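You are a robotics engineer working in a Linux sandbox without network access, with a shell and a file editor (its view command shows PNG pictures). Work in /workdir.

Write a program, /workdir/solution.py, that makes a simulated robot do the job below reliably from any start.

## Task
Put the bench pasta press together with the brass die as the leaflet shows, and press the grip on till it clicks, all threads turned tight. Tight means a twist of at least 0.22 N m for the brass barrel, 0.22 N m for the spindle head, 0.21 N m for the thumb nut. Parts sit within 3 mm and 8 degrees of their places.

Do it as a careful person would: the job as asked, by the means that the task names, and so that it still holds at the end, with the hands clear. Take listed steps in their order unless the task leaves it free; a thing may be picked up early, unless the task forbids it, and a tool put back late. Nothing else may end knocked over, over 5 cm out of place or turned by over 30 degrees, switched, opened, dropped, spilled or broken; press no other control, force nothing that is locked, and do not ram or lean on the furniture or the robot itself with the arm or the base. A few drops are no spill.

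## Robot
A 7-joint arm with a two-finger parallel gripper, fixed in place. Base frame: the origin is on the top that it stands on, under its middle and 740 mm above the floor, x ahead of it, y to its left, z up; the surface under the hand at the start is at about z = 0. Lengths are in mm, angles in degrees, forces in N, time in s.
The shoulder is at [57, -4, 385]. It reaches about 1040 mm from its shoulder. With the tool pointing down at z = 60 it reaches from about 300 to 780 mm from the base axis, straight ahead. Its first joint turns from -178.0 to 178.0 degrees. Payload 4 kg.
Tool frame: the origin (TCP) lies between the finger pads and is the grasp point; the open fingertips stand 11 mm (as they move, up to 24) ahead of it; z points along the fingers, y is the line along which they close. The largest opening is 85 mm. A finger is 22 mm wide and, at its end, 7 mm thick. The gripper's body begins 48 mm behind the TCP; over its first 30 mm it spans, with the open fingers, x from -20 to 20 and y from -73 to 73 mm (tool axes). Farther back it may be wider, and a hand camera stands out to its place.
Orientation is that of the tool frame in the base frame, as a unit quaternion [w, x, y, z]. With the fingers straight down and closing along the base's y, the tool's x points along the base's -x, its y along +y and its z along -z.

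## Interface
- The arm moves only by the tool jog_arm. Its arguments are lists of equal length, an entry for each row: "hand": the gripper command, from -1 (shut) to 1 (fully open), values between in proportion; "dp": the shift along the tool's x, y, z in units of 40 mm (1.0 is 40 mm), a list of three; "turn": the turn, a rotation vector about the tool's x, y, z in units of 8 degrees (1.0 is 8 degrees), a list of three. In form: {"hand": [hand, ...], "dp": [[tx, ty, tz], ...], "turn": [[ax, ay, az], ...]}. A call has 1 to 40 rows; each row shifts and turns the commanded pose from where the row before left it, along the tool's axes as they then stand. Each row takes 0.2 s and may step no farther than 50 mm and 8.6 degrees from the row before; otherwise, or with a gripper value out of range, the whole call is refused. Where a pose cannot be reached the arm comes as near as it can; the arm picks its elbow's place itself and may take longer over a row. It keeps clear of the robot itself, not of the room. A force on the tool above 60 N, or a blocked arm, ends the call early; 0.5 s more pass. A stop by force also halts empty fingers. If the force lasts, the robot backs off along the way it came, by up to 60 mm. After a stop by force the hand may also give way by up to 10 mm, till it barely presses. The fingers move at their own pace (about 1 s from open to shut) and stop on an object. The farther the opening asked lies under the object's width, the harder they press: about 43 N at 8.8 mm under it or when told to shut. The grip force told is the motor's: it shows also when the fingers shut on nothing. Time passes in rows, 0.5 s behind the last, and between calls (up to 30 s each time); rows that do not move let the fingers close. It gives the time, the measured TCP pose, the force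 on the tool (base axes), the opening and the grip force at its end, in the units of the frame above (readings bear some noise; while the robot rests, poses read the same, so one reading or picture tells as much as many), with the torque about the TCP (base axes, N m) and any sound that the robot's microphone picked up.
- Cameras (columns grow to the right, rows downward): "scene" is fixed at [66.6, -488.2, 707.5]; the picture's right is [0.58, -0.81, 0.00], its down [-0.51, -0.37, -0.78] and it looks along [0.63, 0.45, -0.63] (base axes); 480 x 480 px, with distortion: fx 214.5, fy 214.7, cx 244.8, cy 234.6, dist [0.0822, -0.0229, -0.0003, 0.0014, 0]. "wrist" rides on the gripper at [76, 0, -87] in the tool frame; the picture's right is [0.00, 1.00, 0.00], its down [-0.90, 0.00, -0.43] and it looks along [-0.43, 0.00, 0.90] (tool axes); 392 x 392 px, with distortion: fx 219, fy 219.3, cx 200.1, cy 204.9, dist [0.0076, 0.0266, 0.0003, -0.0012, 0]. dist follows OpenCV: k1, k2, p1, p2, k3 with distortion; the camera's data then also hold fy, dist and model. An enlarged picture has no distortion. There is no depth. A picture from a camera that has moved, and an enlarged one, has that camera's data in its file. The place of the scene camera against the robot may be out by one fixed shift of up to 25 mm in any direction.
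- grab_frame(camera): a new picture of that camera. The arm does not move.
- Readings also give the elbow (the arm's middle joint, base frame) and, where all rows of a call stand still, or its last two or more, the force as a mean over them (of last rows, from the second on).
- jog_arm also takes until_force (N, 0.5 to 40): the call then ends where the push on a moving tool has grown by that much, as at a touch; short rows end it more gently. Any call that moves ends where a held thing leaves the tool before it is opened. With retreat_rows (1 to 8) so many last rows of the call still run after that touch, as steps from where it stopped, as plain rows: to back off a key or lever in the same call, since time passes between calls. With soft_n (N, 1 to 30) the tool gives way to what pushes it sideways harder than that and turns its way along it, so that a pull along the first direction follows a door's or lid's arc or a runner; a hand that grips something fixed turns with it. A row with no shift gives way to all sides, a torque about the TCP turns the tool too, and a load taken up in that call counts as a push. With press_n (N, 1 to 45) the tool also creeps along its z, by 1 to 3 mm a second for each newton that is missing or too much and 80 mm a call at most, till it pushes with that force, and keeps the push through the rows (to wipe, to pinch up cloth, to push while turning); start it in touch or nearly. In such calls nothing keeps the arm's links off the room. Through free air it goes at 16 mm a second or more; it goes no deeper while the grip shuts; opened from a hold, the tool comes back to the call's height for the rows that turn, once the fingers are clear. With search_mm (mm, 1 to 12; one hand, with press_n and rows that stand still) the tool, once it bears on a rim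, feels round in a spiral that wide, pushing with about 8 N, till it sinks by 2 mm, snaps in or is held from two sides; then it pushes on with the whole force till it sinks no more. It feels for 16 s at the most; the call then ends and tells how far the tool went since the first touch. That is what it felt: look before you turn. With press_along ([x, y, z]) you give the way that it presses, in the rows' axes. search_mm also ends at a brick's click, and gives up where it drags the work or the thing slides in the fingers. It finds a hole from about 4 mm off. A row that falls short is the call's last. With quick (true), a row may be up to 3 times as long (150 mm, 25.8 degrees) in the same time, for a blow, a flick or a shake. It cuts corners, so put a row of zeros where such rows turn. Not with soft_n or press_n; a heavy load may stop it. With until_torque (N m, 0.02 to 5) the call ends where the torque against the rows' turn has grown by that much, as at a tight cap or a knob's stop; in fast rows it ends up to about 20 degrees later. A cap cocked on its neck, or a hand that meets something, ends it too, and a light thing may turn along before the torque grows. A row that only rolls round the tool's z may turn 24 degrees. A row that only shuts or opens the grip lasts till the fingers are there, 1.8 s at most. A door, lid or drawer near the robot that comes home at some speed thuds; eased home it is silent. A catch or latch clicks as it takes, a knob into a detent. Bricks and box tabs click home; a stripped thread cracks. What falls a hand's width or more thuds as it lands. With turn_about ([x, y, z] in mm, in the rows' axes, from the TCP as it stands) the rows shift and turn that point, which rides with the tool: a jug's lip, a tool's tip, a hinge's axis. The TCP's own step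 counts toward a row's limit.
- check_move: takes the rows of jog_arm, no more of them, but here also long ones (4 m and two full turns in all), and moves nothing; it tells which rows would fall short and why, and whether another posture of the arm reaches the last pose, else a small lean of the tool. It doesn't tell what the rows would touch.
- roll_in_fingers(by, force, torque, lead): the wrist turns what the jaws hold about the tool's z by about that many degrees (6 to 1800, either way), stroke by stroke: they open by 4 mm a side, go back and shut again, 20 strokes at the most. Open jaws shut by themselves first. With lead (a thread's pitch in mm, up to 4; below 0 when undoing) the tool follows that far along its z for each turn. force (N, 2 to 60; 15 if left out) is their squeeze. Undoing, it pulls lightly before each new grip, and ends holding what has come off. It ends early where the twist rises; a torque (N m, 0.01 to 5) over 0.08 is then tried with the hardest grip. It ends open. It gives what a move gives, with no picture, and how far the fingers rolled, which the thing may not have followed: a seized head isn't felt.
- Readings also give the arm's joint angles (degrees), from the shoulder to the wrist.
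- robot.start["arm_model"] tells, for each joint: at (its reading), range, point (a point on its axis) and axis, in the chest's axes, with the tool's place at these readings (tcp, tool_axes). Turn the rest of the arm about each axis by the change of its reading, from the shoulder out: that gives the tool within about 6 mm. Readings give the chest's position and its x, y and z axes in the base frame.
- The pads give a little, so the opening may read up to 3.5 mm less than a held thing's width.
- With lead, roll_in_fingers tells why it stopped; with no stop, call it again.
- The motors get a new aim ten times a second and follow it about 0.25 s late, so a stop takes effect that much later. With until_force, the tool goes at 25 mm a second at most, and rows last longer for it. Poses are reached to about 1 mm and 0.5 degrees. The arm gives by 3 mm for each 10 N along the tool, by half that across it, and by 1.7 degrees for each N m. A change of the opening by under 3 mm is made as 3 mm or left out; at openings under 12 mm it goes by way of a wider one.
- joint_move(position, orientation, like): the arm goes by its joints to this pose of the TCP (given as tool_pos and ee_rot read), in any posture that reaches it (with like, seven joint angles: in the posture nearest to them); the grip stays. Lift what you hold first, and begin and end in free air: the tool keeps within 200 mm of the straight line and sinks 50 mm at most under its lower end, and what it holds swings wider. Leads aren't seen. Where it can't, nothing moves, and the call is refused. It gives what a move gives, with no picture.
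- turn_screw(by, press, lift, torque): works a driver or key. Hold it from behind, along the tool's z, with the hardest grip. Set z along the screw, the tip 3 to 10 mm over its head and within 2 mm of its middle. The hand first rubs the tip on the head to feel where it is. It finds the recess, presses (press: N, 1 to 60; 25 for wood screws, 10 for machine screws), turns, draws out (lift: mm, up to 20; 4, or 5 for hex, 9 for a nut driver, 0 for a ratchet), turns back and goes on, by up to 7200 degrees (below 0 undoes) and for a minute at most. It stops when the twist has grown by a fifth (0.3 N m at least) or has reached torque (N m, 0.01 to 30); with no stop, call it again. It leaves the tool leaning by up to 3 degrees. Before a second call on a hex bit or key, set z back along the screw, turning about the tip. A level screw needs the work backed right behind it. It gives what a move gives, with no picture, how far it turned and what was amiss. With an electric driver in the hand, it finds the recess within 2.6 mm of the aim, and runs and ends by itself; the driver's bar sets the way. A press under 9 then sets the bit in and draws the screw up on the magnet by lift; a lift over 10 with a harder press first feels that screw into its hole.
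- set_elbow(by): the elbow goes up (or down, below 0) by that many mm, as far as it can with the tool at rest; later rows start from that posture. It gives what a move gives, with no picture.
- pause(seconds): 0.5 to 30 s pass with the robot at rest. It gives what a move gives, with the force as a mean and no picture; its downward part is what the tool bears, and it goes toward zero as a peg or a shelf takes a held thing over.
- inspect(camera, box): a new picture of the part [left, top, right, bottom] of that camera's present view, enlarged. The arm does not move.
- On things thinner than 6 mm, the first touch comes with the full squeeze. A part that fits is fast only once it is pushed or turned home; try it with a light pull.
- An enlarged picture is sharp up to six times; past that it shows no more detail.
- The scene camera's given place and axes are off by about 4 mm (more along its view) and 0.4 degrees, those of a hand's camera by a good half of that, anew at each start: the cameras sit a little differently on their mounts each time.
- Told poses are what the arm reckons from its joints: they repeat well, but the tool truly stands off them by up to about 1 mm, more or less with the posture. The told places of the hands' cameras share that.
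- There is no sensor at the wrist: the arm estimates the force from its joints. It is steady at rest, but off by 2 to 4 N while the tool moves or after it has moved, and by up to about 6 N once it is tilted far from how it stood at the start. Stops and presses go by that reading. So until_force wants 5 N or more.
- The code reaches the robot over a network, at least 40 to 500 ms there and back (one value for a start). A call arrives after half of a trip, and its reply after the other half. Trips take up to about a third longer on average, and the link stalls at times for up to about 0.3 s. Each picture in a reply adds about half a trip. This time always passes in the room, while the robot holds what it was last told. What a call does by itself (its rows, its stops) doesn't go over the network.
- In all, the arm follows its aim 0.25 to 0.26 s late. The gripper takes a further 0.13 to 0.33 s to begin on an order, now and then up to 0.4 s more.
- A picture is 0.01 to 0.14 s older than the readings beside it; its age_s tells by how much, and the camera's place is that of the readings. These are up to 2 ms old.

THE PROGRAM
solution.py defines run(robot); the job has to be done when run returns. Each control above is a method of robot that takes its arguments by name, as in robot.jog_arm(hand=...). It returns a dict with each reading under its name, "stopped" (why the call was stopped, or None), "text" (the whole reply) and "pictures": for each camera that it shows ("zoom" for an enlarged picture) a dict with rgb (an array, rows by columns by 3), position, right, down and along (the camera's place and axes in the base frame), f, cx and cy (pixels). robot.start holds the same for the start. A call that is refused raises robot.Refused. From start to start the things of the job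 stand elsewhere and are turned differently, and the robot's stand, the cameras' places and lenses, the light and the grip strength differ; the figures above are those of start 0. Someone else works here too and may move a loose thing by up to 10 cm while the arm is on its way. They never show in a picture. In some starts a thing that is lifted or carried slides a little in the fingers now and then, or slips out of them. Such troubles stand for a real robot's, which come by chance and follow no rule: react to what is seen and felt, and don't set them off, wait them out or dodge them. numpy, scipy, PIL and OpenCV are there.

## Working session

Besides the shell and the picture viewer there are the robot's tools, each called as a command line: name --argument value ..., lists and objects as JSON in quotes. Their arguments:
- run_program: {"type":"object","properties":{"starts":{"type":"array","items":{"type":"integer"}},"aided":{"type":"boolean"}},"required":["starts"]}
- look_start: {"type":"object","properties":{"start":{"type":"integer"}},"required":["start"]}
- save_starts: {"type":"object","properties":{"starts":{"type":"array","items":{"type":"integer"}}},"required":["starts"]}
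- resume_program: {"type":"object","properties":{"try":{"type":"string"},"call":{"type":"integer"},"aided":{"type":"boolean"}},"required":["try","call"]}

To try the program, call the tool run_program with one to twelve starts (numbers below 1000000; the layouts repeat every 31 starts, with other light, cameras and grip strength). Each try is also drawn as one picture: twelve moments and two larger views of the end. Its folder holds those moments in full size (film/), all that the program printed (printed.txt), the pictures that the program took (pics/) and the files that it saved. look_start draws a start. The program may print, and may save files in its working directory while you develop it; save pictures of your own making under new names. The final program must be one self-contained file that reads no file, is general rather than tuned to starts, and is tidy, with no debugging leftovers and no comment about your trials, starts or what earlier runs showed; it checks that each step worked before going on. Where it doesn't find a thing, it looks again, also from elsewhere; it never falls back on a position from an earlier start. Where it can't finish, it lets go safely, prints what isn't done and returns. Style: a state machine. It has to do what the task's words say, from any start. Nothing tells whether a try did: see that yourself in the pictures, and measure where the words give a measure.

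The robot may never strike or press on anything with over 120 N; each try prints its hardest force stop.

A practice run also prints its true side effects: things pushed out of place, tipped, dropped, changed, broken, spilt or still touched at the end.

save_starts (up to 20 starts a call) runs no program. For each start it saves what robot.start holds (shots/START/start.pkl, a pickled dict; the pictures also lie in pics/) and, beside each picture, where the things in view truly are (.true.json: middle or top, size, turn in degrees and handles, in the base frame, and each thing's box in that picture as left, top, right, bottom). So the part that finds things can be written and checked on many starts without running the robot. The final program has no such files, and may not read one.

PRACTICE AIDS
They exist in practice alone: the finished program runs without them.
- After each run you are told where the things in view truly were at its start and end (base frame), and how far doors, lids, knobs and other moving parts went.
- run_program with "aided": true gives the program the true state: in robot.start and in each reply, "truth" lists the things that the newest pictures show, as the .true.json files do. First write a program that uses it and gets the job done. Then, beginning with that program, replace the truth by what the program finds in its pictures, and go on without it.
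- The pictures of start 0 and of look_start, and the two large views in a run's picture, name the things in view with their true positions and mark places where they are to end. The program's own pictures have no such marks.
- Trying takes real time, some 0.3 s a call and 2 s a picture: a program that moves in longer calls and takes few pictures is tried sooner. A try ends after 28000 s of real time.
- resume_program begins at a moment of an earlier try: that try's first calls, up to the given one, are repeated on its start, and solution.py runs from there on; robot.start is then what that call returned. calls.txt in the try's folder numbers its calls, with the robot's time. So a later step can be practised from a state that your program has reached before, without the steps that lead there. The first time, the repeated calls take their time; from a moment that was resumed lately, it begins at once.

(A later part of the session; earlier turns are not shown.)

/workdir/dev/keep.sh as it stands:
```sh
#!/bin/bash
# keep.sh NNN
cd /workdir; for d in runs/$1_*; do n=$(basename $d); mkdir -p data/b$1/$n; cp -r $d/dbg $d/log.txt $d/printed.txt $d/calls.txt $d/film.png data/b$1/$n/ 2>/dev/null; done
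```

run_program --starts '[1,4,7,11,12,14,17,20,21,28,30,9]' --aided true

```text
start 1: the program ran to its end; ended at 649 s after 337 calls; force stops 0; side effects: none; picture: runs/042_start1/film.png
truly, at the start (base frame, mm): brass die middle [282.0, 270.0, 9.0], turned -134.0 degrees; piston middle [148.0, 403.0, 21.0], turned -80.0 degrees; crank arm middle [541.0, 183.0, 14.0], turned -12.0 degrees; brass barrel middle [354.0, 92.0, 33.0], turned -157.0 degrees; spindle head middle [495.0, 321.0, 19.0], turned 27.0 degrees; thumb nut middle [641.0, 144.0, 10.0], turned -93.0 degrees; wooden grip middle [750.0, 199.0, 13.0], turned 145.0 degrees; leaflet middle [370.0, 574.0, 133.0], turned -4.0 degrees; blue die middle [120.0, 210.0, 9.0], turned 0.0 degrees
truly, at the end (base frame, mm): brass die middle [367.0, 306.0, 109.0], turned -117.0 degrees; piston middle [148.0, 403.0, 21.0], turned -80.0 degrees; crank arm middle [541.0, 183.0, 14.0], turned -12.0 degrees; brass barrel middle [354.0, 92.0, 33.0], turned -157.0 degrees; spindle head middle [495.0, 321.0, 19.0], turned 27.0 degrees; thumb nut middle [641.0, 144.0, 10.0], turned -93.0 degrees; wooden grip middle [750.0, 199.0, 13.0], turned 145.0 degrees; leaflet middle [370.0, 574.0, 133.0], turned -4.0 degrees; blue die middle [120.0, 210.0, 9.0], turned 0.0 degrees; crank rest middle [608.0, 217.0, 6.0], turned 8.0 degrees
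Not done: brass die, brass barrel, piston, spindle head, crank arm, thumb nut, wooden grip; the brass die is no longer where it was.

start 4: the program ran to its end; ended at 598 s after 319 calls; force stops 0; side effects: bp other die was pushed out of place; bp barrel is still touched; picture: runs/042_start4/film.png
truly, at the start (base frame, mm): brass die middle [471.0, -283.0, 9.0], turned -79.0 degrees; piston middle [319.0, 273.0, 21.0], turned 58.0 degrees; crank arm middle [574.0, 52.0, 14.0], turned 140.0 degrees; brass barrel middle [253.0, 171.0, 33.0], turned 142.0 degrees; spindle head middle [633.0, -144.0, 19.0], turned -44.0 degrees; thumb nut middle [375.0, -47.0, 10.0], turned 77.0 degrees; wooden grip middle [684.0, -227.0, 13.0], turned -139.0 degrees; leaflet middle [669.0, 191.0, 133.0], turned -42.0 degrees; crank rest middle [571.0, -266.0, 6.0], turned -45.0 degrees; blue die middle [233.0, 64.0, 9.0], turned -45.0 degrees
truly, at the end (base frame, mm): brass die middle [488.0, -63.0, 103.0], turned -90.0 degrees; crank arm middle [574.0, 52.0, 14.0], turned 140.0 degrees; brass barrel middle [124.0, 116.0, 36.0], turned 13.0 degrees; spindle head middle [633.0, -144.0, 19.0], turned -44.0 degrees; thumb nut middle [375.0, -47.0, 10.0], turned 77.0 degrees; wooden grip middle [684.0, -227.0, 13.0], turned -139.0 degrees; blue die middle [232.0, -232.0, 9.0], turned 30.0 degrees; leaflet middle [669.0, 191.0, 133.0], turned -42.0 degrees
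Not done: brass barrel, piston, spindle head, crank arm, thumb nut, wooden grip; the brass barrel can't be reached.

start 7: the program ran to its end; ended at 2252 s after 917 calls; force stops 0; side effects: bp nut on the floor; bp barrel was dropped, not set down; bp head was dropped, not set down; bp die was dropped, not set down; bp piston was dropped, not set down; bp crank was dropped, not set down; picture: runs/042_start7/film.png
truly, at the start (base frame, mm): brass die middle [748.0, 319.0, 9.0], turned -180.0 degrees; piston middle [638.0, 104.0, 21.0], turned -51.0 degrees; crank arm middle [458.0, -37.0, 14.0], turned -72.0 degrees; brass barrel middle [710.0, 197.0, 33.0], turned 36.0 degrees; spindle head middle [483.0, 244.0, 19.0], turned 113.0 degrees; thumb nut middle [234.0, 105.0, 10.0], turned 26.0 degrees; wooden grip middle [402.0, -166.0, 13.0], turned -151.0 degrees; blue die middle [629.0, 332.0, 9.0], turned -135.0 degrees
truly, at the end (base frame, mm): wooden grip middle [402.0, -166.0, 13.0], turned -151.0 degrees; crank rest middle [356.0, -80.0, 6.0], turned -120.0 degrees
Not done: thumb nut, wooden grip; the thumb nut is nowhere on the table.

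start 11: the program ran to its end; ended at 883 s after 504 calls; force stops 0; side effects: none; picture: runs/042_start11/film.png
truly, at the start (base frame, mm): brass die middle [296.0, -185.0, 9.0], turned 104.0 degrees; piston middle [386.0, -187.0, 21.0], turned 160.0 degrees; crank arm middle [70.0, -409.0, 14.0], turned -26.0 degrees; brass barrel middle [280.0, -79.0, 33.0], turned -10.0 degrees; spindle head middle [136.0, -284.0, 19.0], turned -70.0 degrees; thumb nut middle [219.0, -425.0, 10.0], turned 127.0 degrees; wooden grip middle [318.0, -540.0, 13.0], turned -98.0 degrees; leaflet middle [550.0, -341.0, 133.0], turned -89.0 degrees
truly, at the end (base frame, mm): brass die middle [250.0, -341.0, 103.0], turned 89.0 degrees; piston middle [386.0, -187.0, 21.0], turned 160.0 degrees; crank arm middle [70.0, -409.0, 14.0], turned -26.0 degrees; brass barrel middle [475.0, 241.0, 33.0], turned -128.0 degrees; spindle head middle [136.0, -284.0, 19.0], turned -70.0 degrees; thumb nut middle [219.0, -425.0, 10.0], turned 127.0 degrees; wooden grip middle [318.0, -540.0, 13.0], turned -98.0 degrees; leaflet middle [550.0, -341.0, 133.0], turned -89.0 degrees; crank rest middle [165.0, -542.0, 6.0], turned -90.0 degrees; blue die middle [160.0, -70.0, 9.0], turned -90.0 degrees
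Not done: brass barrel, piston, spindle head, crank arm, thumb nut, wooden grip; the brass barrel is not on the press.

start 12: the program ran to its end; ended at 2548 s after 1001 calls; force stops 0; side effects: bp barrel was dropped, not set down; bp head was dropped, not set down; picture: runs/042_start12/film.png
truly, at the start (base frame, mm): brass die middle [608.0, 339.0, 9.0], turned -7.0 degrees; piston middle [789.0, 383.0, 21.0], turned 60.0 degrees; crank arm middle [394.0, -158.0, 14.0], turned -57.0 degrees; brass barrel middle [700.0, 259.0, 33.0], turned 57.0 degrees; spindle head middle [453.0, -20.0, 19.0], turned 75.0 degrees; thumb nut middle [607.0, 201.0, 10.0], turned -77.0 degrees; wooden grip middle [421.0, 269.0, 13.0], turned 75.0 degrees; crank rest middle [370.0, 66.0, 6.0], turned -135.0 degrees
truly, at the end (base frame, mm): crank arm middle [556.0, 110.0, 258.0], turned -114.0 degrees; brass barrel middle [573.0, 148.0, 138.0], turned -68.0 degrees; spindle head middle [573.0, 148.0, 220.0], turned -23.0 degrees; thumb nut middle [573.0, 148.0, 264.0], turned 14.0 degrees; wooden grip middle [537.0, 68.0, 280.0], turned 71.0 degrees
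The press is together: its threads are tight and the grip has clicked on.

start 14: the program ran to its end; ended at 1955 s after 740 calls; force stops 0; side effects: bp head was dropped, not set down; bp die was dropped, not set down; bp crank was dropped, not set down; picture: runs/042_start14/film.png
truly, at the start (base frame, mm): brass die middle [93.0, 331.0, 9.0], turned -113.0 degrees; piston middle [-109.0, 458.0, 21.0], turned -127.0 degrees; crank arm middle [244.0, 435.0, 14.0], turned 47.0 degrees; brass barrel middle [-43.0, 366.0, 33.0], turned 167.0 degrees; spindle head middle [116.0, 490.0, 19.0], turned 86.0 degrees; thumb nut middle [336.0, 610.0, 10.0], turned 26.0 degrees; wooden grip middle [409.0, 719.0, 13.0], turned -171.0 degrees; leaflet middle [-103.0, 723.0, 133.0], turned 44.0 degrees; blue die middle [-64.0, 233.0, 9.0], turned 45.0 degrees
truly, at the end (base frame, mm): crank arm middle [640.0, 532.0, 12.0], turned -158.0 degrees; brass barrel middle [64.0, 488.0, 138.0], turned 6.0 degrees; spindle head middle [64.0, 488.0, 220.0], turned -155.0 degrees; thumb nut middle [336.0, 610.0, 10.0], turned 26.0 degrees; wooden grip middle [409.0, 719.0, 13.0], turned -171.0 degrees; leaflet middle [-103.0, 723.0, 133.0], turned 44.0 degrees; crank rest middle [267.0, 571.0, 6.0], turned 45.0 degrees
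Not done: crank arm, thumb nut, wooden grip; the crank arm is not on the press.

start 17: the program ran to its end; ended at 2736 s after 1018 calls; force stops 0; side effects: bp crank was dropped, not set down; bp head was dropped, not set down; bp piston was dropped, not set down; picture: runs/042_start17/film.png
truly, at the start (base frame, mm): brass die middle [312.0, 124.0, 9.0], turned 124.0 degrees; piston middle [343.0, -31.0, 21.0], turned -152.0 degrees; crank arm middle [496.0, -176.0, 14.0], turned -122.0 degrees; brass barrel middle [256.0, -75.0, 33.0], turned 125.0 degrees; spindle head middle [661.0, -274.0, 19.0], turned 37.0 degrees; thumb nut middle [543.0, -219.0, 10.0], turned 140.0 degrees; wooden grip middle [367.0, -358.0, 13.0], turned -63.0 degrees; crank rest middle [500.0, -337.0, 6.0], turned -45.0 degrees
truly, at the end (base frame, mm): crank arm middle [456.0, -150.0, 258.0], turned -23.0 degrees; brass barrel middle [417.0, -134.0, 138.0], turned 47.0 degrees; spindle head middle [417.0, -134.0, 220.0], turned -112.0 degrees; thumb nut middle [417.0, -134.0, 264.0], turned -78.0 degrees; wooden grip middle [498.0, -168.0, 280.0], turned 17.0 degrees; leaflet middle [638.0, 2.0, 133.0], turned -46.0 degrees
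The press is together: its threads are tight and the grip has clicked on.

start 20: the program ran to its end; ended at 1664 s after 707 calls; force stops 0; side effects: bp piston was dropped, not set down; bp die was dropped, not set down; picture: runs/042_start20/film.png
truly, at the start (base frame, mm): brass die middle [385.0, -47.0, 9.0], turned -157.0 degrees; piston middle [320.0, 234.0, 21.0], turned 6.0 degrees; crank arm middle [528.0, 2.0, 14.0], turned 111.0 degrees; brass barrel middle [120.0, 293.0, 33.0], turned 145.0 degrees; spindle head middle [665.0, -75.0, 19.0], turned -105.0 degrees; thumb nut middle [534.0, -102.0, 10.0], turned -50.0 degrees; wooden grip middle [622.0, -315.0, 13.0], turned 17.0 degrees; leaflet middle [550.0, 225.0, 133.0], turned -45.0 degrees; crank rest middle [429.0, -196.0, 6.0], turned -45.0 degrees
truly, at the end (base frame, mm): piston middle [337.0, 11.0, 192.0], turned -129.0 degrees; crank arm middle [528.0, 2.0, 14.0], turned 111.0 degrees; brass barrel middle [346.0, 7.0, 138.0], turned -27.0 degrees; spindle head middle [665.0, -75.0, 19.0], turned -105.0 degrees; thumb nut middle [534.0, -102.0, 10.0], turned -50.0 degrees; wooden grip middle [622.0, -315.0, 13.0], turned 17.0 degrees; crank rest middle [429.0, -196.0, 6.0], turned -45.0 degrees
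Not done: piston, spindle head, crank arm, thumb nut, wooden grip; the piston is nowhere on the table.

start 21: the program ran to its end; ended at 673 s after 342 calls; force stops 0; side effects: none; picture: runs/042_start21/film.png
truly, at the start (base frame, mm): brass die middle [393.0, -65.0, 9.0], turned 158.0 degrees; piston middle [430.0, 101.0, 21.0], turned 45.0 degrees; crank arm middle [686.0, -413.0, 14.0], turned -149.0 degrees; brass barrel middle [224.0, -146.0, 33.0], turned -143.0 degrees; spindle head middle [565.0, -107.0, 19.0], turned 58.0 degrees; thumb nut middle [663.0, -312.0, 10.0], turned 43.0 degrees; wooden grip middle [459.0, -309.0, 13.0], turned 91.0 degrees; leaflet middle [551.0, 205.0, 133.0], turned -40.0 degrees; crank rest middle [571.0, -266.0, 6.0], turned -45.0 degrees
truly, at the end (base frame, mm): brass die middle [495.0, -81.0, 9.0], turned 161.0 degrees; piston middle [430.0, 101.0, 21.0], turned 45.0 degrees; crank arm middle [686.0, -413.0, 14.0], turned -149.0 degrees; brass barrel middle [224.0, -146.0, 33.0], turned -143.0 degrees; spindle head middle [565.0, -107.0, 19.0], turned 58.0 degrees; thumb nut middle [663.0, -312.0, 10.0], turned 43.0 degrees; wooden grip middle [459.0, -309.0, 13.0], turned 91.0 degrees; leaflet middle [551.0, 205.0, 133.0], turned -40.0 degrees; crank rest middle [571.0, -266.0, 6.0], turned -45.0 degrees; blue die middle [233.0, 64.0, 9.0], turned -45.0 degrees
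Not done: brass die, brass barrel, piston, spindle head, crank arm, thumb nut, wooden grip; the brass die is not on the press.

start 28: the program ran to its end; ended at 1459 s after 633 calls; force stops 0; side effects: none; picture: runs/042_start28/film.png
truly, at the start (base frame, mm): brass die middle [153.0, 304.0, 9.0], turned 19.0 degrees; piston middle [18.0, 345.0, 21.0], turned -2.0 degrees; crank arm middle [498.0, 311.0, 14.0], turned 171.0 degrees; brass barrel middle [329.0, 186.0, 33.0], turned -78.0 degrees; spindle head middle [647.0, 232.0, 19.0], turned -143.0 degrees; thumb nut middle [563.0, 251.0, 10.0], turned 7.0 degrees; wooden grip middle [438.0, 106.0, 13.0], turned 20.0 degrees; leaflet middle [302.0, 593.0, 133.0], turned 3.0 degrees
truly, at the end (base frame, mm): brass die middle [290.0, 300.0, 103.0], turned 26.0 degrees; crank arm middle [498.0, 311.0, 14.0], turned 171.0 degrees; brass barrel middle [290.0, 300.0, 138.0], turned -9.0 degrees; spindle head middle [647.0, 232.0, 19.0], turned -143.0 degrees; thumb nut middle [563.0, 251.0, 10.0], turned 7.0 degrees; wooden grip middle [438.0, 106.0, 13.0], turned 20.0 degrees; crank rest middle [492.0, 215.0, 6.0], turned 0.0 degrees; leaflet middle [302.0, 593.0, 133.0], turned 3.0 degrees
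Not done: piston, spindle head, crank arm, thumb nut, wooden grip; the piston is not on the press.

start 30: the program ran to its end; ended at 1964 s after 810 calls; force stops 0; side effects: bp barrel was dropped, not set down; bp head was dropped, not set down; bp crank was dropped, not set down; picture: runs/042_start30/film.png
truly, at the start (base frame, mm): brass die middle [663.0, 359.0, 9.0], turned -180.0 degrees; piston middle [733.0, 113.0, 21.0], turned -4.0 degrees; crank arm middle [368.0, 378.0, 14.0], turned 93.0 degrees; brass barrel middle [659.0, 224.0, 33.0], turned 121.0 degrees; spindle head middle [513.0, 285.0, 19.0], turned 79.0 degrees; thumb nut middle [179.0, 230.0, 10.0], turned 158.0 degrees; wooden grip middle [270.0, 437.0, 13.0], turned 166.0 degrees; crank rest middle [308.0, 285.0, 6.0], turned 180.0 degrees
truly, at the end (base frame, mm): crank arm middle [468.0, 199.0, 258.0], turned -180.0 degrees; brass barrel middle [510.0, 200.0, 138.0], turned -41.0 degrees; spindle head middle [510.0, 200.0, 220.0], turned -89.0 degrees; thumb nut middle [510.0, 200.0, 264.0], turned -109.0 degrees; wooden grip middle [422.0, 199.0, 280.0], turned -135.0 degrees; crank rest middle [307.0, 285.0, 6.0], turned -179.0 degrees
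The press is together: its threads are tight and the grip has clicked on.

start 9: the program ran to its end; ended at 1264 s after 545 calls; force stops 0; side effects: none; picture: runs/042_start9/film.png
truly, at the start (base frame, mm): brass die middle [254.0, 367.0, 9.0], turned 159.0 degrees; piston middle [244.0, 197.0, 21.0], turned -134.0 degrees; crank arm middle [647.0, 315.0, 23.0], turned 172.0 degrees; brass barrel middle [358.0, 39.0, 33.0], turned 120.0 degrees; spindle head middle [487.0, 254.0, 19.0], turned -174.0 degrees; thumb nut middle [350.0, 258.0, 10.0], turned 49.0 degrees; wooden grip middle [753.0, 279.0, 13.0], turned 140.0 degrees; leaflet middle [489.0, 555.0, 133.0], turned -11.0 degrees; crank rest middle [603.0, 299.0, 6.0], turned -38.0 degrees
truly, at the end (base frame, mm): piston middle [394.0, 300.0, 198.0], turned -166.0 degrees; crank arm middle [647.0, 315.0, 23.0], turned 172.0 degrees; brass barrel middle [390.0, 300.0, 138.0], turned 61.0 degrees; spindle head middle [487.0, 252.0, 19.0], turned -160.0 degrees; thumb nut middle [350.0, 258.0, 10.0], turned 49.0 degrees; wooden grip middle [753.0, 279.0, 13.0], turned 140.0 degrees; crank rest middle [603.0, 299.0, 6.0], turned -38.0 degrees
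Not done: piston, spindle head, crank arm, thumb nut, wooden grip; the piston is nowhere on the table.
```

```bash
cd /workdir && dev/keep.sh 042 >/dev/null 2>&1; python dev/drops.py 'runs/042_*' | cut -c1-700
```

```text
== 042_start1
  die@46 !longer where it was@69 !longer where it was@92 !longer where it was@115 !longer where it was@127 !longer where it was@149 !longer where it was@161 !longer where it was@183 !longer where it was@206 !longer where it was@230 !longer where it was@253 !longer where it was@265 !longer where it was@287 !longer where it was@310 !longer where it was@333 G
== 042_start4
  die@46 0 | die@71 0 | barre@124 97 N 97 | barre@174 96(TRUE 91 err5 @200) N !barrel can't be reached@200 90 N !barrel can't be reached@209 90 N !barrel can't be reached@218 90 N !barrel can't be reached@227 90 N !barrel can't be reached@236 90 N !barrel can't be reached@245 90 N !barrel can't be reached@254 90 N !barrel can't be reached@263 90 N !barrel can't be reached@272 90 N !barrel can't be reached@281 90 N !barrel can't be reached@290 90 N !barrel can't be reached@299 90 N !barrel can't be reached@308 90 N !barrel can't be reached@317 G
== 042_start7
  die@49 180 P 0 | die@102 97 | barre@125 97 | barre@167 | pisto@231 0 | pisto@266 0 | head@328 102 !of the spindle head@355 101 | head@381 | crank@455 0 | crank@490 180(TRUE 0 err1 @517) !arm has been moved@517 4 | nut@582 !nowhere on the table@588 !not on the press@621 !nowhere on the table@635 !not on the press@667 !nowhere on the table@681 !not on the press@714 !nowhere on the table@728 !not on the press@759 !nowhere on the table@773 !not on the press@805 !longer where it was@829 !nowhere on the table@833 !not on the press@871 !nowhere on the table@885 G
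== 042_start9
  die@48 97 | barre@72 97 !has left the fingers@101 97 | barre@144 | pisto@209 !not on the press@214 !nowhere on the table@226 !not on the press@261 !nowhere on the table@272 !not on the press@308 !nowhere on the table@319 !not on the press@355 !nowhere on the table@366 !not on the press@401 !nowhere on the table@412 !not on the press@448 !nowhere on the table@459 !not on the press@496 !nowhere on the table@507 G
== 042_start11
  die@48 0 | die@76 0 | barre@133 !nowhere on the table@139 !not on the press@179 !nowhere on the table@191 !not on the press@232 !nowhere on the table@244 !not on the press@284 !nowhere on the table@296 !not on the press@336 !nowhere on the table@348 !not on the press@388 !nowhere on the table@400 !not on the press@440 !nowhere on the table@452 !not on the press@494 G
== 042_start12
  die@48 0 | die@77 97 | barre@101 97 | barre@137 | pisto@225 0 | pisto@259 123 N 123 P 90 !piston has been moved@326 123 P 90 P 0 | head@423 !not on the press@430 111 | head@471 !not on the press@478 111 P 111 | crank@611 0 | crank@646 18 | nut@718 !not on the press@724 90 | nut@763 45 | grip@883 !not on the press@890 86 | grip@931 86
== 042_start14
  die@50 0 | die@83 0 | barre@145 | pisto@211 111 N 111 | head@248 111 | head@285 | crank@357 !nowhere on the table@366 !not on the press@406 !nowhere on the table@422 !not on the press@460 !nowhere on the table@476 !not on the press@513 !nowhere on the table@529 !not on the press@566 !nowhere on the table@582 !not on the press@621 !nowhere on the table@637 !not on the press@674 !nowhere on the table@690 !not on the press@728 G
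== 042_start17
  die@45 0 !die has been moved@66 0 | die@87 0 | barre@145 | pisto@217 0 | pisto@255 0 | head@357 111 | crank@474 0 P 0 !has left the fingers@523 0 | crank@563 170 !has left the fingers@588 176(TRUE 0 err1 @621) !arm has been moved@621 0 | nut@673 !not on the press@678 180? P 90 | nut@741 180 P !longer where it was@782 90 | grip@899 86 | grip@930 86 N 86
== 042_start20
  die@47 0 !has left the fingers@64 0 | die@92 0 !has left the fingers@109 0 !has left the fingers@134 0 | barre@228 | pisto@322 123 P 90 | pisto@377 !not on the press@383 !nowhere on the table@394 !not on the press@428 !nowhere on the table@438 !not on the press@473 !nowhere on the table@483 !not on the press@516 !nowhere on the table@526 !not on the press@560 !nowhere on the table@570 !not on the press@606 !nowhere on the table@616 !not on the press@655 !nowhere on the table@666 G
== 042_start21
  
== 042_start28
  die@49 97 !has left the fingers@64 97 | barre@108 97 !of the brass barrel@134 97 !of the brass barrel@148 97 | barre@170 0 | pisto@263 0 | pisto@304 !nowhere on the table@313 !not on the press@346 !nowhere on the table@357 !not on the press@388 !nowhere on the table@399 !not on the press@432 !nowhere on the table@443 !not on the press@473 !nowhere on the table@484 !not on the press@518 !nowhere on the table@529 !not on the press@564 !nowhere on the table@575 !not on the press@608 G
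== 042_start30
  die@53 97 | barre@80 97 | barre@119 | pisto@172 15 | pisto@196 111 | head@223 111 | head@256 111 | crank@361 17 | crank@383 !not on the press@387 96 !of the crank arm@415 90 P 8(TRUE 0 err3 @462) | nut@500 45 | nut@531 !not on the press@536 90 | grip@688 !not on the press@694 86 | grip@741 86
```

```bash
cd /workdir && cat src/35_find.py
```

```text
# ---------------------------------------------------------------- finding things on the table

def resting(shape, tilt=0.0, roll=0.0, lift=0.0):
    """A shape lying on the table with its middle over the origin, tipped towards x."""
    axes = turn(Y, tilt) @ turn(X, roll)
    middle = axes @ shape.middle
    return pose((-middle[0], -middle[1], lift - (shape.corners @ axes[2]).min()), axes)


def against_table(view):
    """Each pixel's colour as the logarithm of its ratio to the bare table round it."""
    colour = np.log(cv2.GaussianBlur(view.rgb.astype(np.float32), (0, 0), 0.7) + 8)
    tint = colour - colour.mean(2, keepdims=True)
    wooden = (view.blocked == 0) & (tint[..., 0] > tint[..., 1]) & (tint[..., 1] > tint[..., 2])
    if wooden.sum() < 100:
        return np.zeros_like(colour)
    ratio = colour - np.median(colour[wooden], axis=0)
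    shrink = max(1.0, view.focal / view.eye[2] * 8)
    for limit in (2.5, 1.5):
        bare = (unlikeness(ratio) < limit) & (view.blocked == 0)
        sums = np.dstack([colour, np.ones(bare.shape, np.float32)]) * bare[..., None]
        sums = cv2.resize(sums, None, fx=1 / shrink, fy=1 / shrink, interpolation=cv2.INTER_AREA)
        sums = cv2.GaussianBlur(sums, (0, 0), 3) + 0.05 * cv2.GaussianBlur(sums, (0, 0), 12) + 1e-3 * sums.mean((0, 1))
        ratio = colour - cv2.resize(sums[..., :3] / (sums[..., 3:] + 1e-9), bare.shape[::-1])
    return ratio


def unlikeness(ratio):
    """Over one where a colour is more than the table's grain or a shadow."""
    light = ratio.mean(-1)
    tint = np.linalg.norm(ratio - light[..., None], axis=-1)
    return np.hypot(tint / 0.07, light / np.where(light > 0, 0.16, 0.26))


# Ranges of brightness, of green over red and of blue over green, all against the table.
COLOURS = {
    "red": [((-9, 9), (-9, -0.15), (0.05, 9))],
    "blue": [((-9, 9), (0.42, 9), (0.3, 9))],
    "brass": [((-9, 9), (-0.3, 0.3), (-9, -0.19)), ((0.7, 9), (0, 0.42), (-9, 0.3))],
    "white": [((0.4, 9), (0.06, 0.42), (0.02, 0.45))],
    "paper": [((0.25, 9), (0.03, 0.42), (0, 0.45))],
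    "steel": [((-9, 9), (0.08, 0.42), (0.05, 0.45))],
    "black": [((-9, 0.3), (0.08, 0.42), (0.05, 0.45))],
    "beech": [((0.14, 0.75), (-0.15, 0.1), (-0.28, 0.02))],
    "walnut": [((-9, -0.1), (-0.2, 0.12), (-0.1, 0.2))]}


def colour_masks(view):
    """For each of the colours, the pixels that have it."""
    ratio = against_table(view)
    measures = ratio.mean(2), ratio[..., 1] - ratio[..., 0], ratio[..., 2] - ratio[..., 1]
    within = lambda box: np.all([(low < m) & (m < high) for m, (low, high) in zip(measures, box)], axis=0)
    return {name: np.any([within(box) for box in boxes], axis=0) & (view.blocked == 0) for name, boxes in COLOURS.items()}


def spots(view, strength, size, height, least):
    """The places on a level where a map has its blobs of about some size, the strongest first."""
    sigma = size * view.focal / (view.eye[2] - height) / 2
    smooth = cv2.GaussianBlur(strength.astype(np.float32), (0, 0), sigma)
    blobs = smooth - 0.8 * cv2.GaussianBlur(smooth, (0, 0), 4 * sigma)
    window = np.ones((2 * math.ceil(1.5 * sigma) + 1,) * 2, np.uint8)
    rows, columns = np.nonzero((blobs >= cv2.dilate(blobs, window)) & (blobs > least))
    order = np.argsort(-blobs[rows, columns])
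    return view.on_level(np.column_stack([columns, rows])[order], height)


class Scan:
    """A view made ready for trying many outlines at many places."""

    BINS = 12

    def __init__(self, view, point, grain):
        """`grain` is the size that a pixel is to have at the point, in mm."""
        factor = min(1.0, 1 / (grain * view.scale(point)))
        size = tuple(round(factor * n) for n in view.rgb.shape[1::-1])
        factor = size[0] / view.rgb.shape[1]
        shrink = lambda picture: cv2.resize(picture, size, interpolation=cv2.INTER_AREA)
        self.view = View(shrink(view.rgb), view.focal * factor, (view.centre + 0.5) * factor - 0.5, view.camera)
        self.grain = 1 / self.view.scale(point)
        self.margin = max(size)
        unseen = shrink(view.blocked.astype(np.float32)) > 0
        dx, dy = self.view.slopes(1.0)
        maps = []
        for nx, ny, _ in (heading(180 * k / self.BINS) for k in range(self.BINS)):
            across, along = np.linalg.norm(dx * nx + dy * ny, axis=2), np.linalg.norm(dx * ny - dy * nx, axis=2)
            clear = np.maximum(across - 2 * along - 1.5, 0)
            maps.append(cv2.GaussianBlur(cv2.dilate(clear / (clear + 3), np.ones((3, 3))), (0, 0), 1.0))
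        self.colours = {name: shrink(mask.astype(np.float32)) for name, mask in colour_masks(view).items()}
        maps += self.colours.values()
        maps = np.where(unseen, 0.3, maps).astype(np.float32)
        self.maps = np.pad(maps, [(0, 0)] + [(self.margin, self.margin)] * 2, constant_values=0.3)

    def _sums(self, layers, pixels, shifts):
        _, height, width = self.maps.shape
        cells = np.round(pixels).astype(int) + self.margin
        index = (layers * height + cells[:, 1]) * width + cells[:, 0]
        return self.maps.take(index[:, None] + shifts @ [1, width], mode="clip").mean(0)

    def slide(self, thing, span):
        """Slides a thing over the table by up to `span`; gives how well it fits at the best place, and that thing."""
        view = self.view
        points, tangents = outline([thing], view.eye, 4 * self.grain)
        pixels = view.project(points)
        along = view.project(points + 0.1 * tangents) - pixels
        bins = np.round(np.arctan2(along[:, 0], -along[:, 1]) / np.pi * self.BINS).astype(int) % self.BINS
        inside = view.cover([thing])
        if inside.sum() < 20:
            return 0.0, thing
        round_it = cv2.dilate(inside, np.ones((11, 11))) - cv2.dilate(inside, np.ones((5, 5)))
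        steps = np.arange(-math.ceil(span / self.grain / 2), math.ceil(span / self.grain / 2) + 1) * 2
        shifts = np.stack(np.meshgrid(steps, steps), -1).reshape(-1, 2)
        score = self._sums(bins, pixels, shifts)
        layer = self.BINS + list(COLOURS).index(thing.shape.colour)
        for mask, weight in ((inside, 0.5), (round_it, -0.3)):
            cells = np.argwhere(mask)[:, ::-1]
            score += weight * self._sums(layer, cells[::len(cells) // 60 + 1], shifts)
        best = np.argmax(score)
        found = view.on_level(view.project(thing.middle) + shifts[best], thing.middle[2])
        return float(score[best]), thing.moved(pose(found - thing.middle))

    def area(self, colour, point, radius):
        """How many square mm near a point have a colour."""
        disc = np.zeros(self.view.blocked.shape, np.float32)
        cv2.circle(disc, self.view.project(point).astype(int).tolist(), int(radius / self.grain), 1, -1)
        return (disc * self.colours[colour]).sum() * self.grain ** 2

    def best(self, shape, rest, point, span, yaws, keep=2):
        """The best few ways, well apart in their turn, that a shape could rest near a point."""
        point = self.view.on_level(self.view.project(point), carry(rest, shape.middle)[2]) * [1, 1, 0]
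        tried = [(*self.slide(Thing(shape, pose(point, turn(Z, yaw)) @ rest), span), yaw) for yaw in yaws]
        kept = []
        for score, thing, yaw in sorted(tried, key=lambda entry: -entry[0]):
            if len(kept) < keep and all(abs(wrap(yaw - other)) > 45 for _, _, other in kept):
                kept.append((score, thing, yaw))
        return [entry[:2] for entry in kept]


# The ways that each part can lie, as (tilt, roll, number of turns to try); the usual way comes first.
LIES = {
    DIE: [(0, 0, 1), (180, 0, 1), (97, 0, 24)],
    SPARE_DIE: [(0, 0, 1)],
    BARREL: [(96.9, 0, 36), (0, 0, 1), (180, 0, 1)],
    PISTON: [(0, 0, 1), (90, 0, 24), (123, 0, 24)],
    HEAD: [(111.1, 0, 36), (0, 0, 1)],
    CRANK: [(0, 0, 36), (0, 90, 36), (0, -90, 36), (-10, 180, 36)],
    NUT: [(0, 0, 1), (180, 0, 1), (90, 0, 18), (45, 0, 18)],
    GRIP: [(86, 0, 24), (0, 0, 1), (180, 0, 1)]}


def settle(thing, views, reach, hiders=()):
    """Fits a thing that lies on the table; gives it at its measured pose, and the Fit.

    A crank with its pin up may also lie on its rest or lean on it, and either way round.
    """
    starts = [(thing, [5, 5, 0, 0, 0, 6], 0.0)]
    if thing.shape is CRANK and thing.axis[2] > 0.8:
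        starts, pixel = [], views[0].project(thing.middle)
        for yaw in bearing(thing.pose[:3, 0]) + np.array([0, 180]):
            for tilt, lift, give in ((0, 0, 0), (0, 12, 0), (18, 0, 1), (-18, 0, 1)):
                lie = pose(axes=turn(Z, yaw)) @ resting(CRANK, tilt, 0, lift)
                point = views[0].on_level(pixel, carry(lie, CRANK.middle)[2]) * [1, 1, 0]
                starts.append((Thing(CRANK, pose(point) @ lie), [5, 5, give, 2 * give, 2 * give, 6], 0.03 * give + lift / 1000))
    tries = []
    for start, slack, doubt in starts:
        result = fit([start], views, pose(start.middle), slack, reach, hiders)
        tries.append((result.score - doubt, start.moved(result.motion), result))
    return max(tries, key=lambda entry: entry[0])[1:]


def right_way_up(thing, views, hiders):
    """A thing as it is, or a crank turned over if its pin speaks for that; its plate looks the same from both faces."""
    def evidence(crank):
        pin = Thing(PIN, crank.pose)
        result = fit([pin], views, pose(pin.middle), [0.7, 0.7, 0.5, 0, 0, 0], 0.7, [crank, *hiders])
        return (result.score - 0.3) * result.length

    if thing.shape is not CRANK:
        return thing
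    return max(thing, Thing(CRANK, thing.pose @ about(Z * 5, turn(X, 180))), key=evidence)


def refine(thing, views, hiders):
    """Fits a thing in views from several sides, where it may also lean on something; gives it, and the Fit."""
    shifts = (0, -7, 7) if thing.shape is CRANK else (0,)
    thing, result = max((settle(thing.moved(pose(thing.pose[:3, 0] * shift)), views, 4, hiders) for shift in shifts),
                        key=lambda entry: entry[1].score)
    starts = [thing]
    if thing.shape is CRANK:
        starts += [thing.moved(about(thing.middle, turn(heading(side), 12) @ turn(thing.axis, flip)))
                   for side in range(0, 360, 90) for flip in (0, 180)]
    tries = [(fit([start], views, pose(start.middle), [4, 4, 4, 5, 5, 5], 5, hiders), start) for start in starts]
    free_fit, start = max(tries, key=lambda entry: entry[0].score)
    free = start.moved(free_fit.motion)
    alike = abs(free.middle[2] - thing.middle[2]) < 3 and angle_between(free.axis, thing.axis) < 4
    if not alike and free_fit.score > result.score + 0.04:
        thing, result = free.moved(pose(Z * max(0, -carry(free.pose, free.shape.corners)[:, 2].min()))), free_fit
    return right_way_up(thing, views, hiders), result


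def recognise(view, point, shapes, upset=()):
    """The thing that lies near a point, with its Fit, or None. Shapes in `upset` may lie in any way."""
    scan, guesses = Scan(view, point, 1.0), []
    for shape in shapes:
        if scan.area(shape.colour, point, 45) > 3 * shape.radius:
            for tilt, roll, turns in LIES[shape][:None if shape in upset else 1]:
                guesses += scan.best(shape, resting(shape, tilt, roll), point, 36, np.arange(turns) * 360 / turns)
    guesses.sort(key=lambda entry: -entry[0])
    found = []
    for likeness, guess in guesses[:5]:
        if likeness > max(0.45, guesses[0][0] - 0.35):
            thing, result = settle(guess, [view], 3)
            if thing.shape in upset and result.score < 0.55:
                thing, result = refine(thing, [view], ())
            needed = 0.65 if thing.shape in (BARREL, HEAD) else 0.85
            if result.score + 0.35 * likeness > needed and view.share_shown(thing) > 0.35:
                found.append((thing, result))
    return max(found, key=lambda entry: entry[1].evidence, default=None)


def recognise_rest(view, point, hiders):
    """The crank's rest if it is within 90 mm of a point, or None; it is too like the table to make a spot."""
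    tries = [settle(guess, [view], 3, hiders)
             for _, guess in Scan(view, point, 1.3).best(REST, resting(REST), point, 90, range(0, 180, 10), 3)]
    rest, result = max(tries, key=lambda entry: entry[1].evidence)
    log('rest?', [(np.round(t.place[:2]).tolist(), round(r.score, 2), round(r.length)) for t, r in tries])  #D
    return rest if result.length > 230 and (result.score - 0.35) * result.length > 55 else None


def likely_parts(view, known):
    """The places in a view that could be parts other than the known ones."""
    colours = colour_masks(view)
    marks = np.any([colours[shape.colour] for shape in LIES], axis=0)
    return spots(view, marks & (view.cover(known, 3) == 0), 26, 15, 0.08)


def likely_stands(view):
    """The places in a view that could be the red stand."""
    return spots(view, colour_masks(view)["red"], 70, 50, 0.08)[:3]


def recognise_stand(view, point):
    """The stand if it is near a point, or None."""
    scan = Scan(view, point, 2.2)
    (_, stand), = scan.best(STAND, resting(STAND), point, 50, range(0, 360, 10), 1)
    likeness, stand = scan.slide(stand, 10)
    result = fit([stand], [view], pose(stand.middle), [8, 8, 0, 0, 0, 8], 5)
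    return stand.moved(result.motion) if likeness > 0.6 and result.score > 0.5 else None


def recognise_leaflet(views, stand):
    """The leaflet that is propped up behind the stand."""
    view = max(views, key=lambda view: view.camera[:3, 2] @ stand.pose[:3, 1])
    point = carry(stand.pose, 255 * Y + 133 * Z)
    scan, yaws = Scan(view, point, 4), bearing(stand.pose[:3, 0]) + np.arange(-28, 29, 4)
    for span in (170, 50):
        (_, leaflet), = scan.best(LEAFLET, resting(LEAFLET, 0, -LEAFLET_LEAN), point, span, yaws, 1)
        point = leaflet.middle
    return leaflet.moved(fit([leaflet], views, pose(point), [20, 20, 0, 0, 0, 5], 12, [stand]).motion)


def measure_between_pads(part, view, pads, hiders):
    """Fits a held part, which may have slid or swivelled between the pads; gives it, and the Fit.

    The less of the part shows, the more it is trusted to be where it was.
    """
    def attempt(slide, swivel, give):
        start = part.moved(about(pads[:3, 3], turn(pads[:3, 1], swivel)) @ pose(part.axis * slide))
        slack = [give, min(give, 0.7), give, 1, min(2 * give, 4), min(give, 1.5)]
        result = fit([start], [view], pads, slack, max(give, 1), hiders)
        seen = start.moved(result.motion)
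        far, wide = gap(pads, seen.pose @ inverse(part.pose) @ pads)
        shown = min(1.0, result.length / (8 * part.shape.radius))
        return (result.score - 0.4) * shown - 0.015 * far - 0.04 * math.log1p(wide / 4), seen, result

    tries = [attempt(0, swivel, give) for swivel, give in ((0, 0.3), (0, 2), (0, 5), (-12, 3), (12, 3))]
    for swivels in ((0, -14, 14, -28, 28), (-42, 42, -56, 56, -70, 70, -84, 84)):
        if max(tries, key=lambda entry: entry[0])[2].score < 0.55:
            tries += [attempt(slide, swivel, 4) for slide in (0, -9, 9, -18, 18) for swivel in swivels]
    measure_between_pads.tries=[round(t[2].score,2) for t in tries[:5]],len(tries)  #D
    return max(tries, key=lambda entry: entry[0])[1:]


def measure_mounted(part, views, hiders):
    """Fits a part on the press, where it may also sit high or askew; gives it, and the Fit."""
    starts = [(part, 1, 0.0)]
    if len(views) > 1:
        starts += [(part.moved(pose(Z * rise)), 4, 0.08) for rise in (8, 18, 32, 48)]
        starts += [(part.moved(pose(Z * 10) @ about(part.place, turn(heading(side), 14))), 4, 0.08) for side in range(0, 360, 90)]
    if part.shape is CRANK:
        starts.append((part.moved(about(part.place, turn(part.pose[:3, 1], 7))), 1, 0.0))
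    tries = []
    for start, give, doubt in starts:
        result = fit([start], views, start.pose, [give, give, 2 + give, 2 * give, 2 * give, 3], 1.5 + give, hiders)
        tries.append((result.score - doubt, start.moved(result.motion), result))
    _, seen, result = max(tries, key=lambda entry: entry[0])
    return right_way_up(seen, views, hiders), result
```

```bash
cd /workdir && grep -v '^>>' runs/042_start21/log.txt | cut -c1-170 | sed -n 1,200p | grep -v '^rest?' | awk 'NR>18' | head -80
```

```text
spot 36 thumb nut score 0.0 len 0
spot 36 [ 316.8 -165.1   15. ] None
refine 37 brass die score 0.86 len 814 [393.9 -64.8   9. ] 0
refine 39 brass die score 0.86 len 814 [393.9 -64.8   9. ] 0
===== TAKE 0 t 82.2 call 39
TRUE brass die ([393.0, -65.0, 9.0], 'tilt', 0) est [393.9 -64.8   9. ] 0
plan MOUNT 2.4 w 53 open 75.0 lean 0 pitch 0 [ 0.   0.  25.7] 1.4 0.0
confirm 44 brass die score 0.9 len 412 [-0.4  0.   0.1] [-0.4 -0.  -0. ] 0.91
SETBACK the brass die has left the fingers
===== RECOVER 0 t 102.1 call 48
===== SURVEY 0 t 106.6 call 50
spot 54 piston score 0.7 len 572
spot 54 [431.  101.7  15. ] ('piston', array([431.1, 101.5,  21. ]), 0.7, 174)
spot 55 blue die score 0.67 len 330
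spot 55 [236.   62.4  15. ] ('blue die', array([234.4,  63.4,   9. ]), 0.67, 91)
spot 56 brass barrel score 0.74 len 930
spot 56 [ 189.7 -169.9   15. ] ('brass barrel', array([ 225.7, -146.3,   33. ]), 0.74, 313)
spot 57 brass die score 0.66 len 326
spot 57 [407.2 -58.3  15. ] ('brass die', array([399. , -60.6,   9. ]), 0.66, 84)
spot 58 wooden grip score 0.87 len 299
spot 58 [ 459.6 -313.5   15. ] ('wooden grip', array([ 460.7, -308.4,   12.8]), 0.87, 140)
spot 59 thumb nut score 0.0 len 0
spot 59 [ 537.5 -136.6   15. ] None
spot 60 spindle head score 0.59 len 672
spot 60 [575.5 -91.7  15. ] ('spindle head', array([ 566.9, -106.5,   19.2]), 0.59, 127)
===== LOCATE 0 t 112.5 call 60
spot 63 brass die score 0.69 len 409
spot 63 [399.4 -61.2  15. ] ('brass die', array([399. , -61.2,   9. ]), 0.69, 118)
spot 64 thumb nut score 0.0 len 0
spot 64 [ 334.  -150.5   15. ] None
refine 65 brass die score 0.4 len 817 [398.8 -61.    9. ] 0
refine 67 brass die score 0.4 len 817 [398.8 -61.    9. ] 0
===== TAKE 0 t 126.9 call 67
TRUE brass die ([481.0, -78.0, 9.0], 'tilt', 0) est [398.8 -61.    9. ] 0
plan MOUNT 2.4 w 53 open 75.0 lean 0 pitch 0 [ 0.   0.  25.7] 1.4 0.0
confirm 72 brass die score 0.0 len 411 [ 0.2 -0.2  0. ] [0. 0. 0.] 0.0
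SETBACK the brass die has been moved
===== RECOVER 0 t 139.4 call 72
===== LOCATE 0 t 142.5 call 73
spot 77 thumb nut score 0.0 len 0
spot 77 [398.8 -61.    9. ] None
SETBACK the brass die is no longer where it was
===== RECOVER 0 t 148.0 call 77
===== SURVEY 0 t 151.4 call 78
spot 81 blue die score 0.74 len 427
spot 81 [234.4  62.5  15. ] ('blue die', array([234.3,  63.1,   9. ]), 0.74, 147)
spot 82 piston score 0.71 len 570
spot 82 [430.3 100.7  15. ] ('piston', array([430.9, 101.1,  21. ]), 0.71, 179)
spot 83 spindle head score 0.61 len 1154
spot 83 [ 558.6 -134.6   15. ] ('spindle head', array([ 566.5, -106.6,   19.2]), 0.61, 242)
spot 84 brass barrel score 0.73 len 1153
spot 84 [ 231.4 -138.    15. ] ('brass barrel', array([ 225.8, -146.6,   33. ]), 0.73, 381)
spot 85 wooden grip score 0.86 len 299
spot 85 [ 458.8 -312.4   15. ] ('wooden grip', array([ 460.7, -308.7,   12.8]), 0.86, 139)
spot 86 thumb nut score 0.0 len 0
spot 86 [398.8 -61.    0. ] None
spot 89 [ 711.6 -391.2   15. ] None
spot 90 [ 665.6 -310.9   15. ] ('thumb nut', array([ 664.6, -311.5,    9.5]), 0.89, 85)
spot 95 [ 657.3 -426.5   15. ] ('crank arm', array([ 687.5, -413. ,   14. ]), 0.92, 162)
spot 106 [448.9 -37.9  15. ] None
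spot 107 [465.9  -3.1  15. ] None
SETBACK the brass die is nowhere on the table
===== RECOVER 1 t 220.0 call 114
===== CHECK 1 t 223.0 call 115
check 117 brass die score 0.42 len 318 [ 0.9  2.1 -4.6] 4.4 -0.0
check 119 brass die score 0.5 len 401 [ -4.2  -1.  -12. ] 6.7 -0.1
check 121 brass die score 0.44 len 614 [ -3.8   2.6 -12.3] 5.5 -0.1
SETBACK the brass die is not on the press
===== RECOVER 0 t 238.1 call 121
===== SURVEY 0 t 243.2 call 122
spot 125 spindle head score 0.55 len 1149
spot 125 [ 554.8 -132.6   15. ] ('spindle head', array([ 566.3, -106.4,   19.2]), 0.55, 167)
spot 126 blue die score 0.76 len 425
spot 126 [236.7  62.5  15. ] ('blue die', array([233.9,  63.5,   9. ]), 0.76, 154)
spot 127 piston score 0.7 len 466
spot 127 [429.9  95.5  15. ] ('piston', array([430.7, 101.5,  21. ]), 0.7, 141)
spot 128 wooden grip score 0.84 len 302
spot 128 [ 458.3 -314.6   15. ] ('wooden grip', array([ 460.5, -308. ,   12.8]), 0.84, 134)
spot 129 thumb nut score 0.0 len 0
spot 129 [488.9 -63.4   0. ] None
```

```bash
cd /workdir && ls runs/042_start21/ runs/042_start21/pics | head -30; ls runs/042_start21/dbg | head -80 | tr '\n' ' '; cat dev/dm.py; cat dev/off.py
```

```text
runs/042_start21/:
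calls.txt
dbg
film
film.png
log.txt
pics
printed.txt
solution.py

runs/042_start21/pics:
000_scene.json
000_scene.png
000_wrist.json
000_wrist.png
001_zoom.json
001_zoom.png
002_zoom.json
002_zoom.png
004_zoom.json
004_zoom.png
007_zoom.json
007_zoom.png
009_zoom.json
009_zoom.png
012_zoom.json
012_zoom.png
015_zoom.json
015_zoom.png
018_zoom.json
000_ck_FIND_STAND.pkl 002_ck_CALIBRATE.pkl 012_cal.jpg 012_cal.pkl 012_ck_SURVEY.pkl 014_leaflet.jpg 014_leaflet.pkl 026_rest.jpg 026_rest.pkl 032_ck_LOCATE.pkl 035_spot.jpg 035_spot.pkl 036_spot.jpg 036_spot.pkl 037_refine.jpg 037_refine.pkl 039_ck_TAKE.pkl 039_refine.jpg 039_refine.pkl 044_confirm.jpg 044_confirm.pkl 048_ck_RECOVER.pkl 050_ck_SURVEY.pkl 054_spot.jpg 054_spot.pkl 055_spot.jpg 055_spot.pkl 056_spot.jpg 056_spot.pkl 057_spot.jpg 057_spot.pkl 058_spot.jpg 058_spot.pkl 059_spot.jpg 059_spot.pkl 060_ck_LOCATE.pkl 060_spot.jpg 060_spot.pkl 063_spot.jpg 063_spot.pkl 064_spot.jpg 064_spot.pkl 065_refine.jpg 065_refine.pkl 067_ck_TAKE.pkl 067_refine.jpg 067_refine.pkl 072_ck_RECOVER.pkl 072_confirm.jpg 072_confirm.pkl 073_ck_LOCATE.pkl 077_ck_RECOVER.pkl 077_spot.jpg 077_spot.pkl 078_ck_SURVEY.pkl 081_spot.jpg 081_spot.pkl 082_spot.jpg 082_spot.pkl 083_spot.jpg 083_spot.pkl 084_spot.jpg 084_spot.pkl 085_spot.jpg 085_spot.pkl 086_spot.jpg 086_spot.pkl 114_ck_RECOVER.pkl 115_ck_CHECK.pkl 117_check.jpg 117_check.pkl 119_check.jpg 119_check.pkl 121_check.jpg 121_check.pkl 121_ck_RECOVER.pkl 122_ck_SURVEY.pkl 125_spot.jpg 125_spot.pkl 126_spot.jpg import sys,glob,cv2,numpy as np
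# dm.py RUN COLS SIZE n1 n2 ... -> tmp/m.png
run=glob.glob(f'/workdir/runs/{sys.argv[1]}*')+glob.glob(f'/workdir/data/r{sys.argv[1]}*'); cols,size=int(sys.argv[2]),int(sys.argv[3]); ims=[]
for n in sys.argv[4:]:
    r=run[0]
    if ':' in n: a,n=n.split(':'); r=glob.glob(f'/workdir/runs/{a}*')[0]
    k,_,tag=n.partition('_')
    f=sorted(glob.glob(f'{r}/dbg/{int(k):03d}_{tag}*.jpg')) or glob.glob(f'{r}/pics/{int(k):03d}_*.png')
    ims.append(cv2.resize(cv2.imread(f[0]),(size,size),interpolation=cv2.INTER_AREA))
while len(ims)%cols: ims.append(ims[0]*0)
cv2.imwrite('/workdir/tmp/m.png',np.vstack([np.hstack(ims[i:i+cols]) for i in range(0,len(ims),cols)]))
import sys,glob,pickle,time; sys.path[:0]=['/workdir','/workdir/dev']
import lib
from lib import *
lib.log=lambda *a:None
np.set_printoptions(precision=1,suppress=True,linewidth=200)
SH={s.name:s for s in vars(lib).values() if isinstance(s,Shape)}
def dbg(run): return (glob.glob(f'/workdir/data/b*/{run}/dbg')+glob.glob(f'/workdir/runs/{run}/dbg'))[0]
class Fake:
    Refused=RuntimeError
    def __init__(s,start): s.start=start
def ck(run,n,state='*'):
    d=dbg(run); first=pickle.load(open(d+'/000_ck_FIND_STAND.pkl','rb')); c=pickle.load(open(glob.glob(f'{d}/{n:03d}_ck_{state}.pkl')[0],'rb'))
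    j=Job(Fake(first['start'])); a=j.arm; b=j.bench
    for k in ('fixtures','mounted','loose'): setattr(b,k,{SH[s]:Thing(SH[s],p) for s,p in c[k].items()})
    b.upset={SH[s] for s in c['upset']}; j.secured={SH[s] for s in c['secured']}
    j.held=c['held'] and Thing(SH[c['held'][0]],c['held'][1])
    for k,v in c["job"].items(): setattr(j,k,v)
    for k,v in c['arm'].items(): setattr(a,k,v)
    setq(j,c['joints'],a.asked_opening if not j.held else j.held_width); return j
def setq(j,q,opening=None):
    a=j.arm; T=j.model.tools(np.array([q],float))[0]; x,y,z,w=Rot.from_matrix(T[:3,:3]).as_quat()
    a.reading=dict(a.reading); a.reading.update({'joint angles':list(q),'tool_pos':list(T[:3,3]),'ee_rot':[w,x,y,z]}); a.aim=T
    if opening is not None: a.reading['opening']=opening
def shot(f):
    d=pickle.load(open(f,'rb')); rgb=cv2.imdecode(d['png'],1); v=View(rgb,d['focal'],d['centre'],d['camera']); v.blocked=np.unpackbits(d['blocked'])[:rgb.shape[0]*rgb.shape[1]].reshape(rgb.shape[:2]).copy()
    v.tool=d['tool']; v.opening=d['opening']; d['view']=v
    for k in ('things','world'): d[k]=[Thing(SH[s],p) for s,p in d[k]]
    if d['held']: d['width']=d['held'][2]; d['held']=Thing(SH[d['held'][0]],d['held'][1])
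    return d
def draw(v,things,s=1,sp=5,text=None,hiders=()):
    im=(255*(v.rgb[...,::-1]/255.)**.8).astype('u1'); im[v.blocked>0]//=2
    im=cv2.resize(im,None,fx=s,fy=s,interpolation=cv2.INTER_CUBIC)
    if things:
        _,px,_=v.trace(things,sp/v.scale(things[-1].middle),hiders)
        for p in ((px+.5)*s-.5): cv2.circle(im,tuple(np.round(p*8).astype(int).tolist()),6,(0,255,0),-1,cv2.LINE_AA,3)
    if text: cv2.putText(im,text,(3,14),0,.45,(0,255,255),1)
    return im
def sheet(ims,cols,f='/workdir/tmp/m.png'):
    ims=list(ims); ims+=[ims[0]*0]*(-len(ims)%cols); cv2.imwrite(f,np.vstack([np.hstack(ims[k:k+cols]) for k in range(0,len(ims),cols)]))
```

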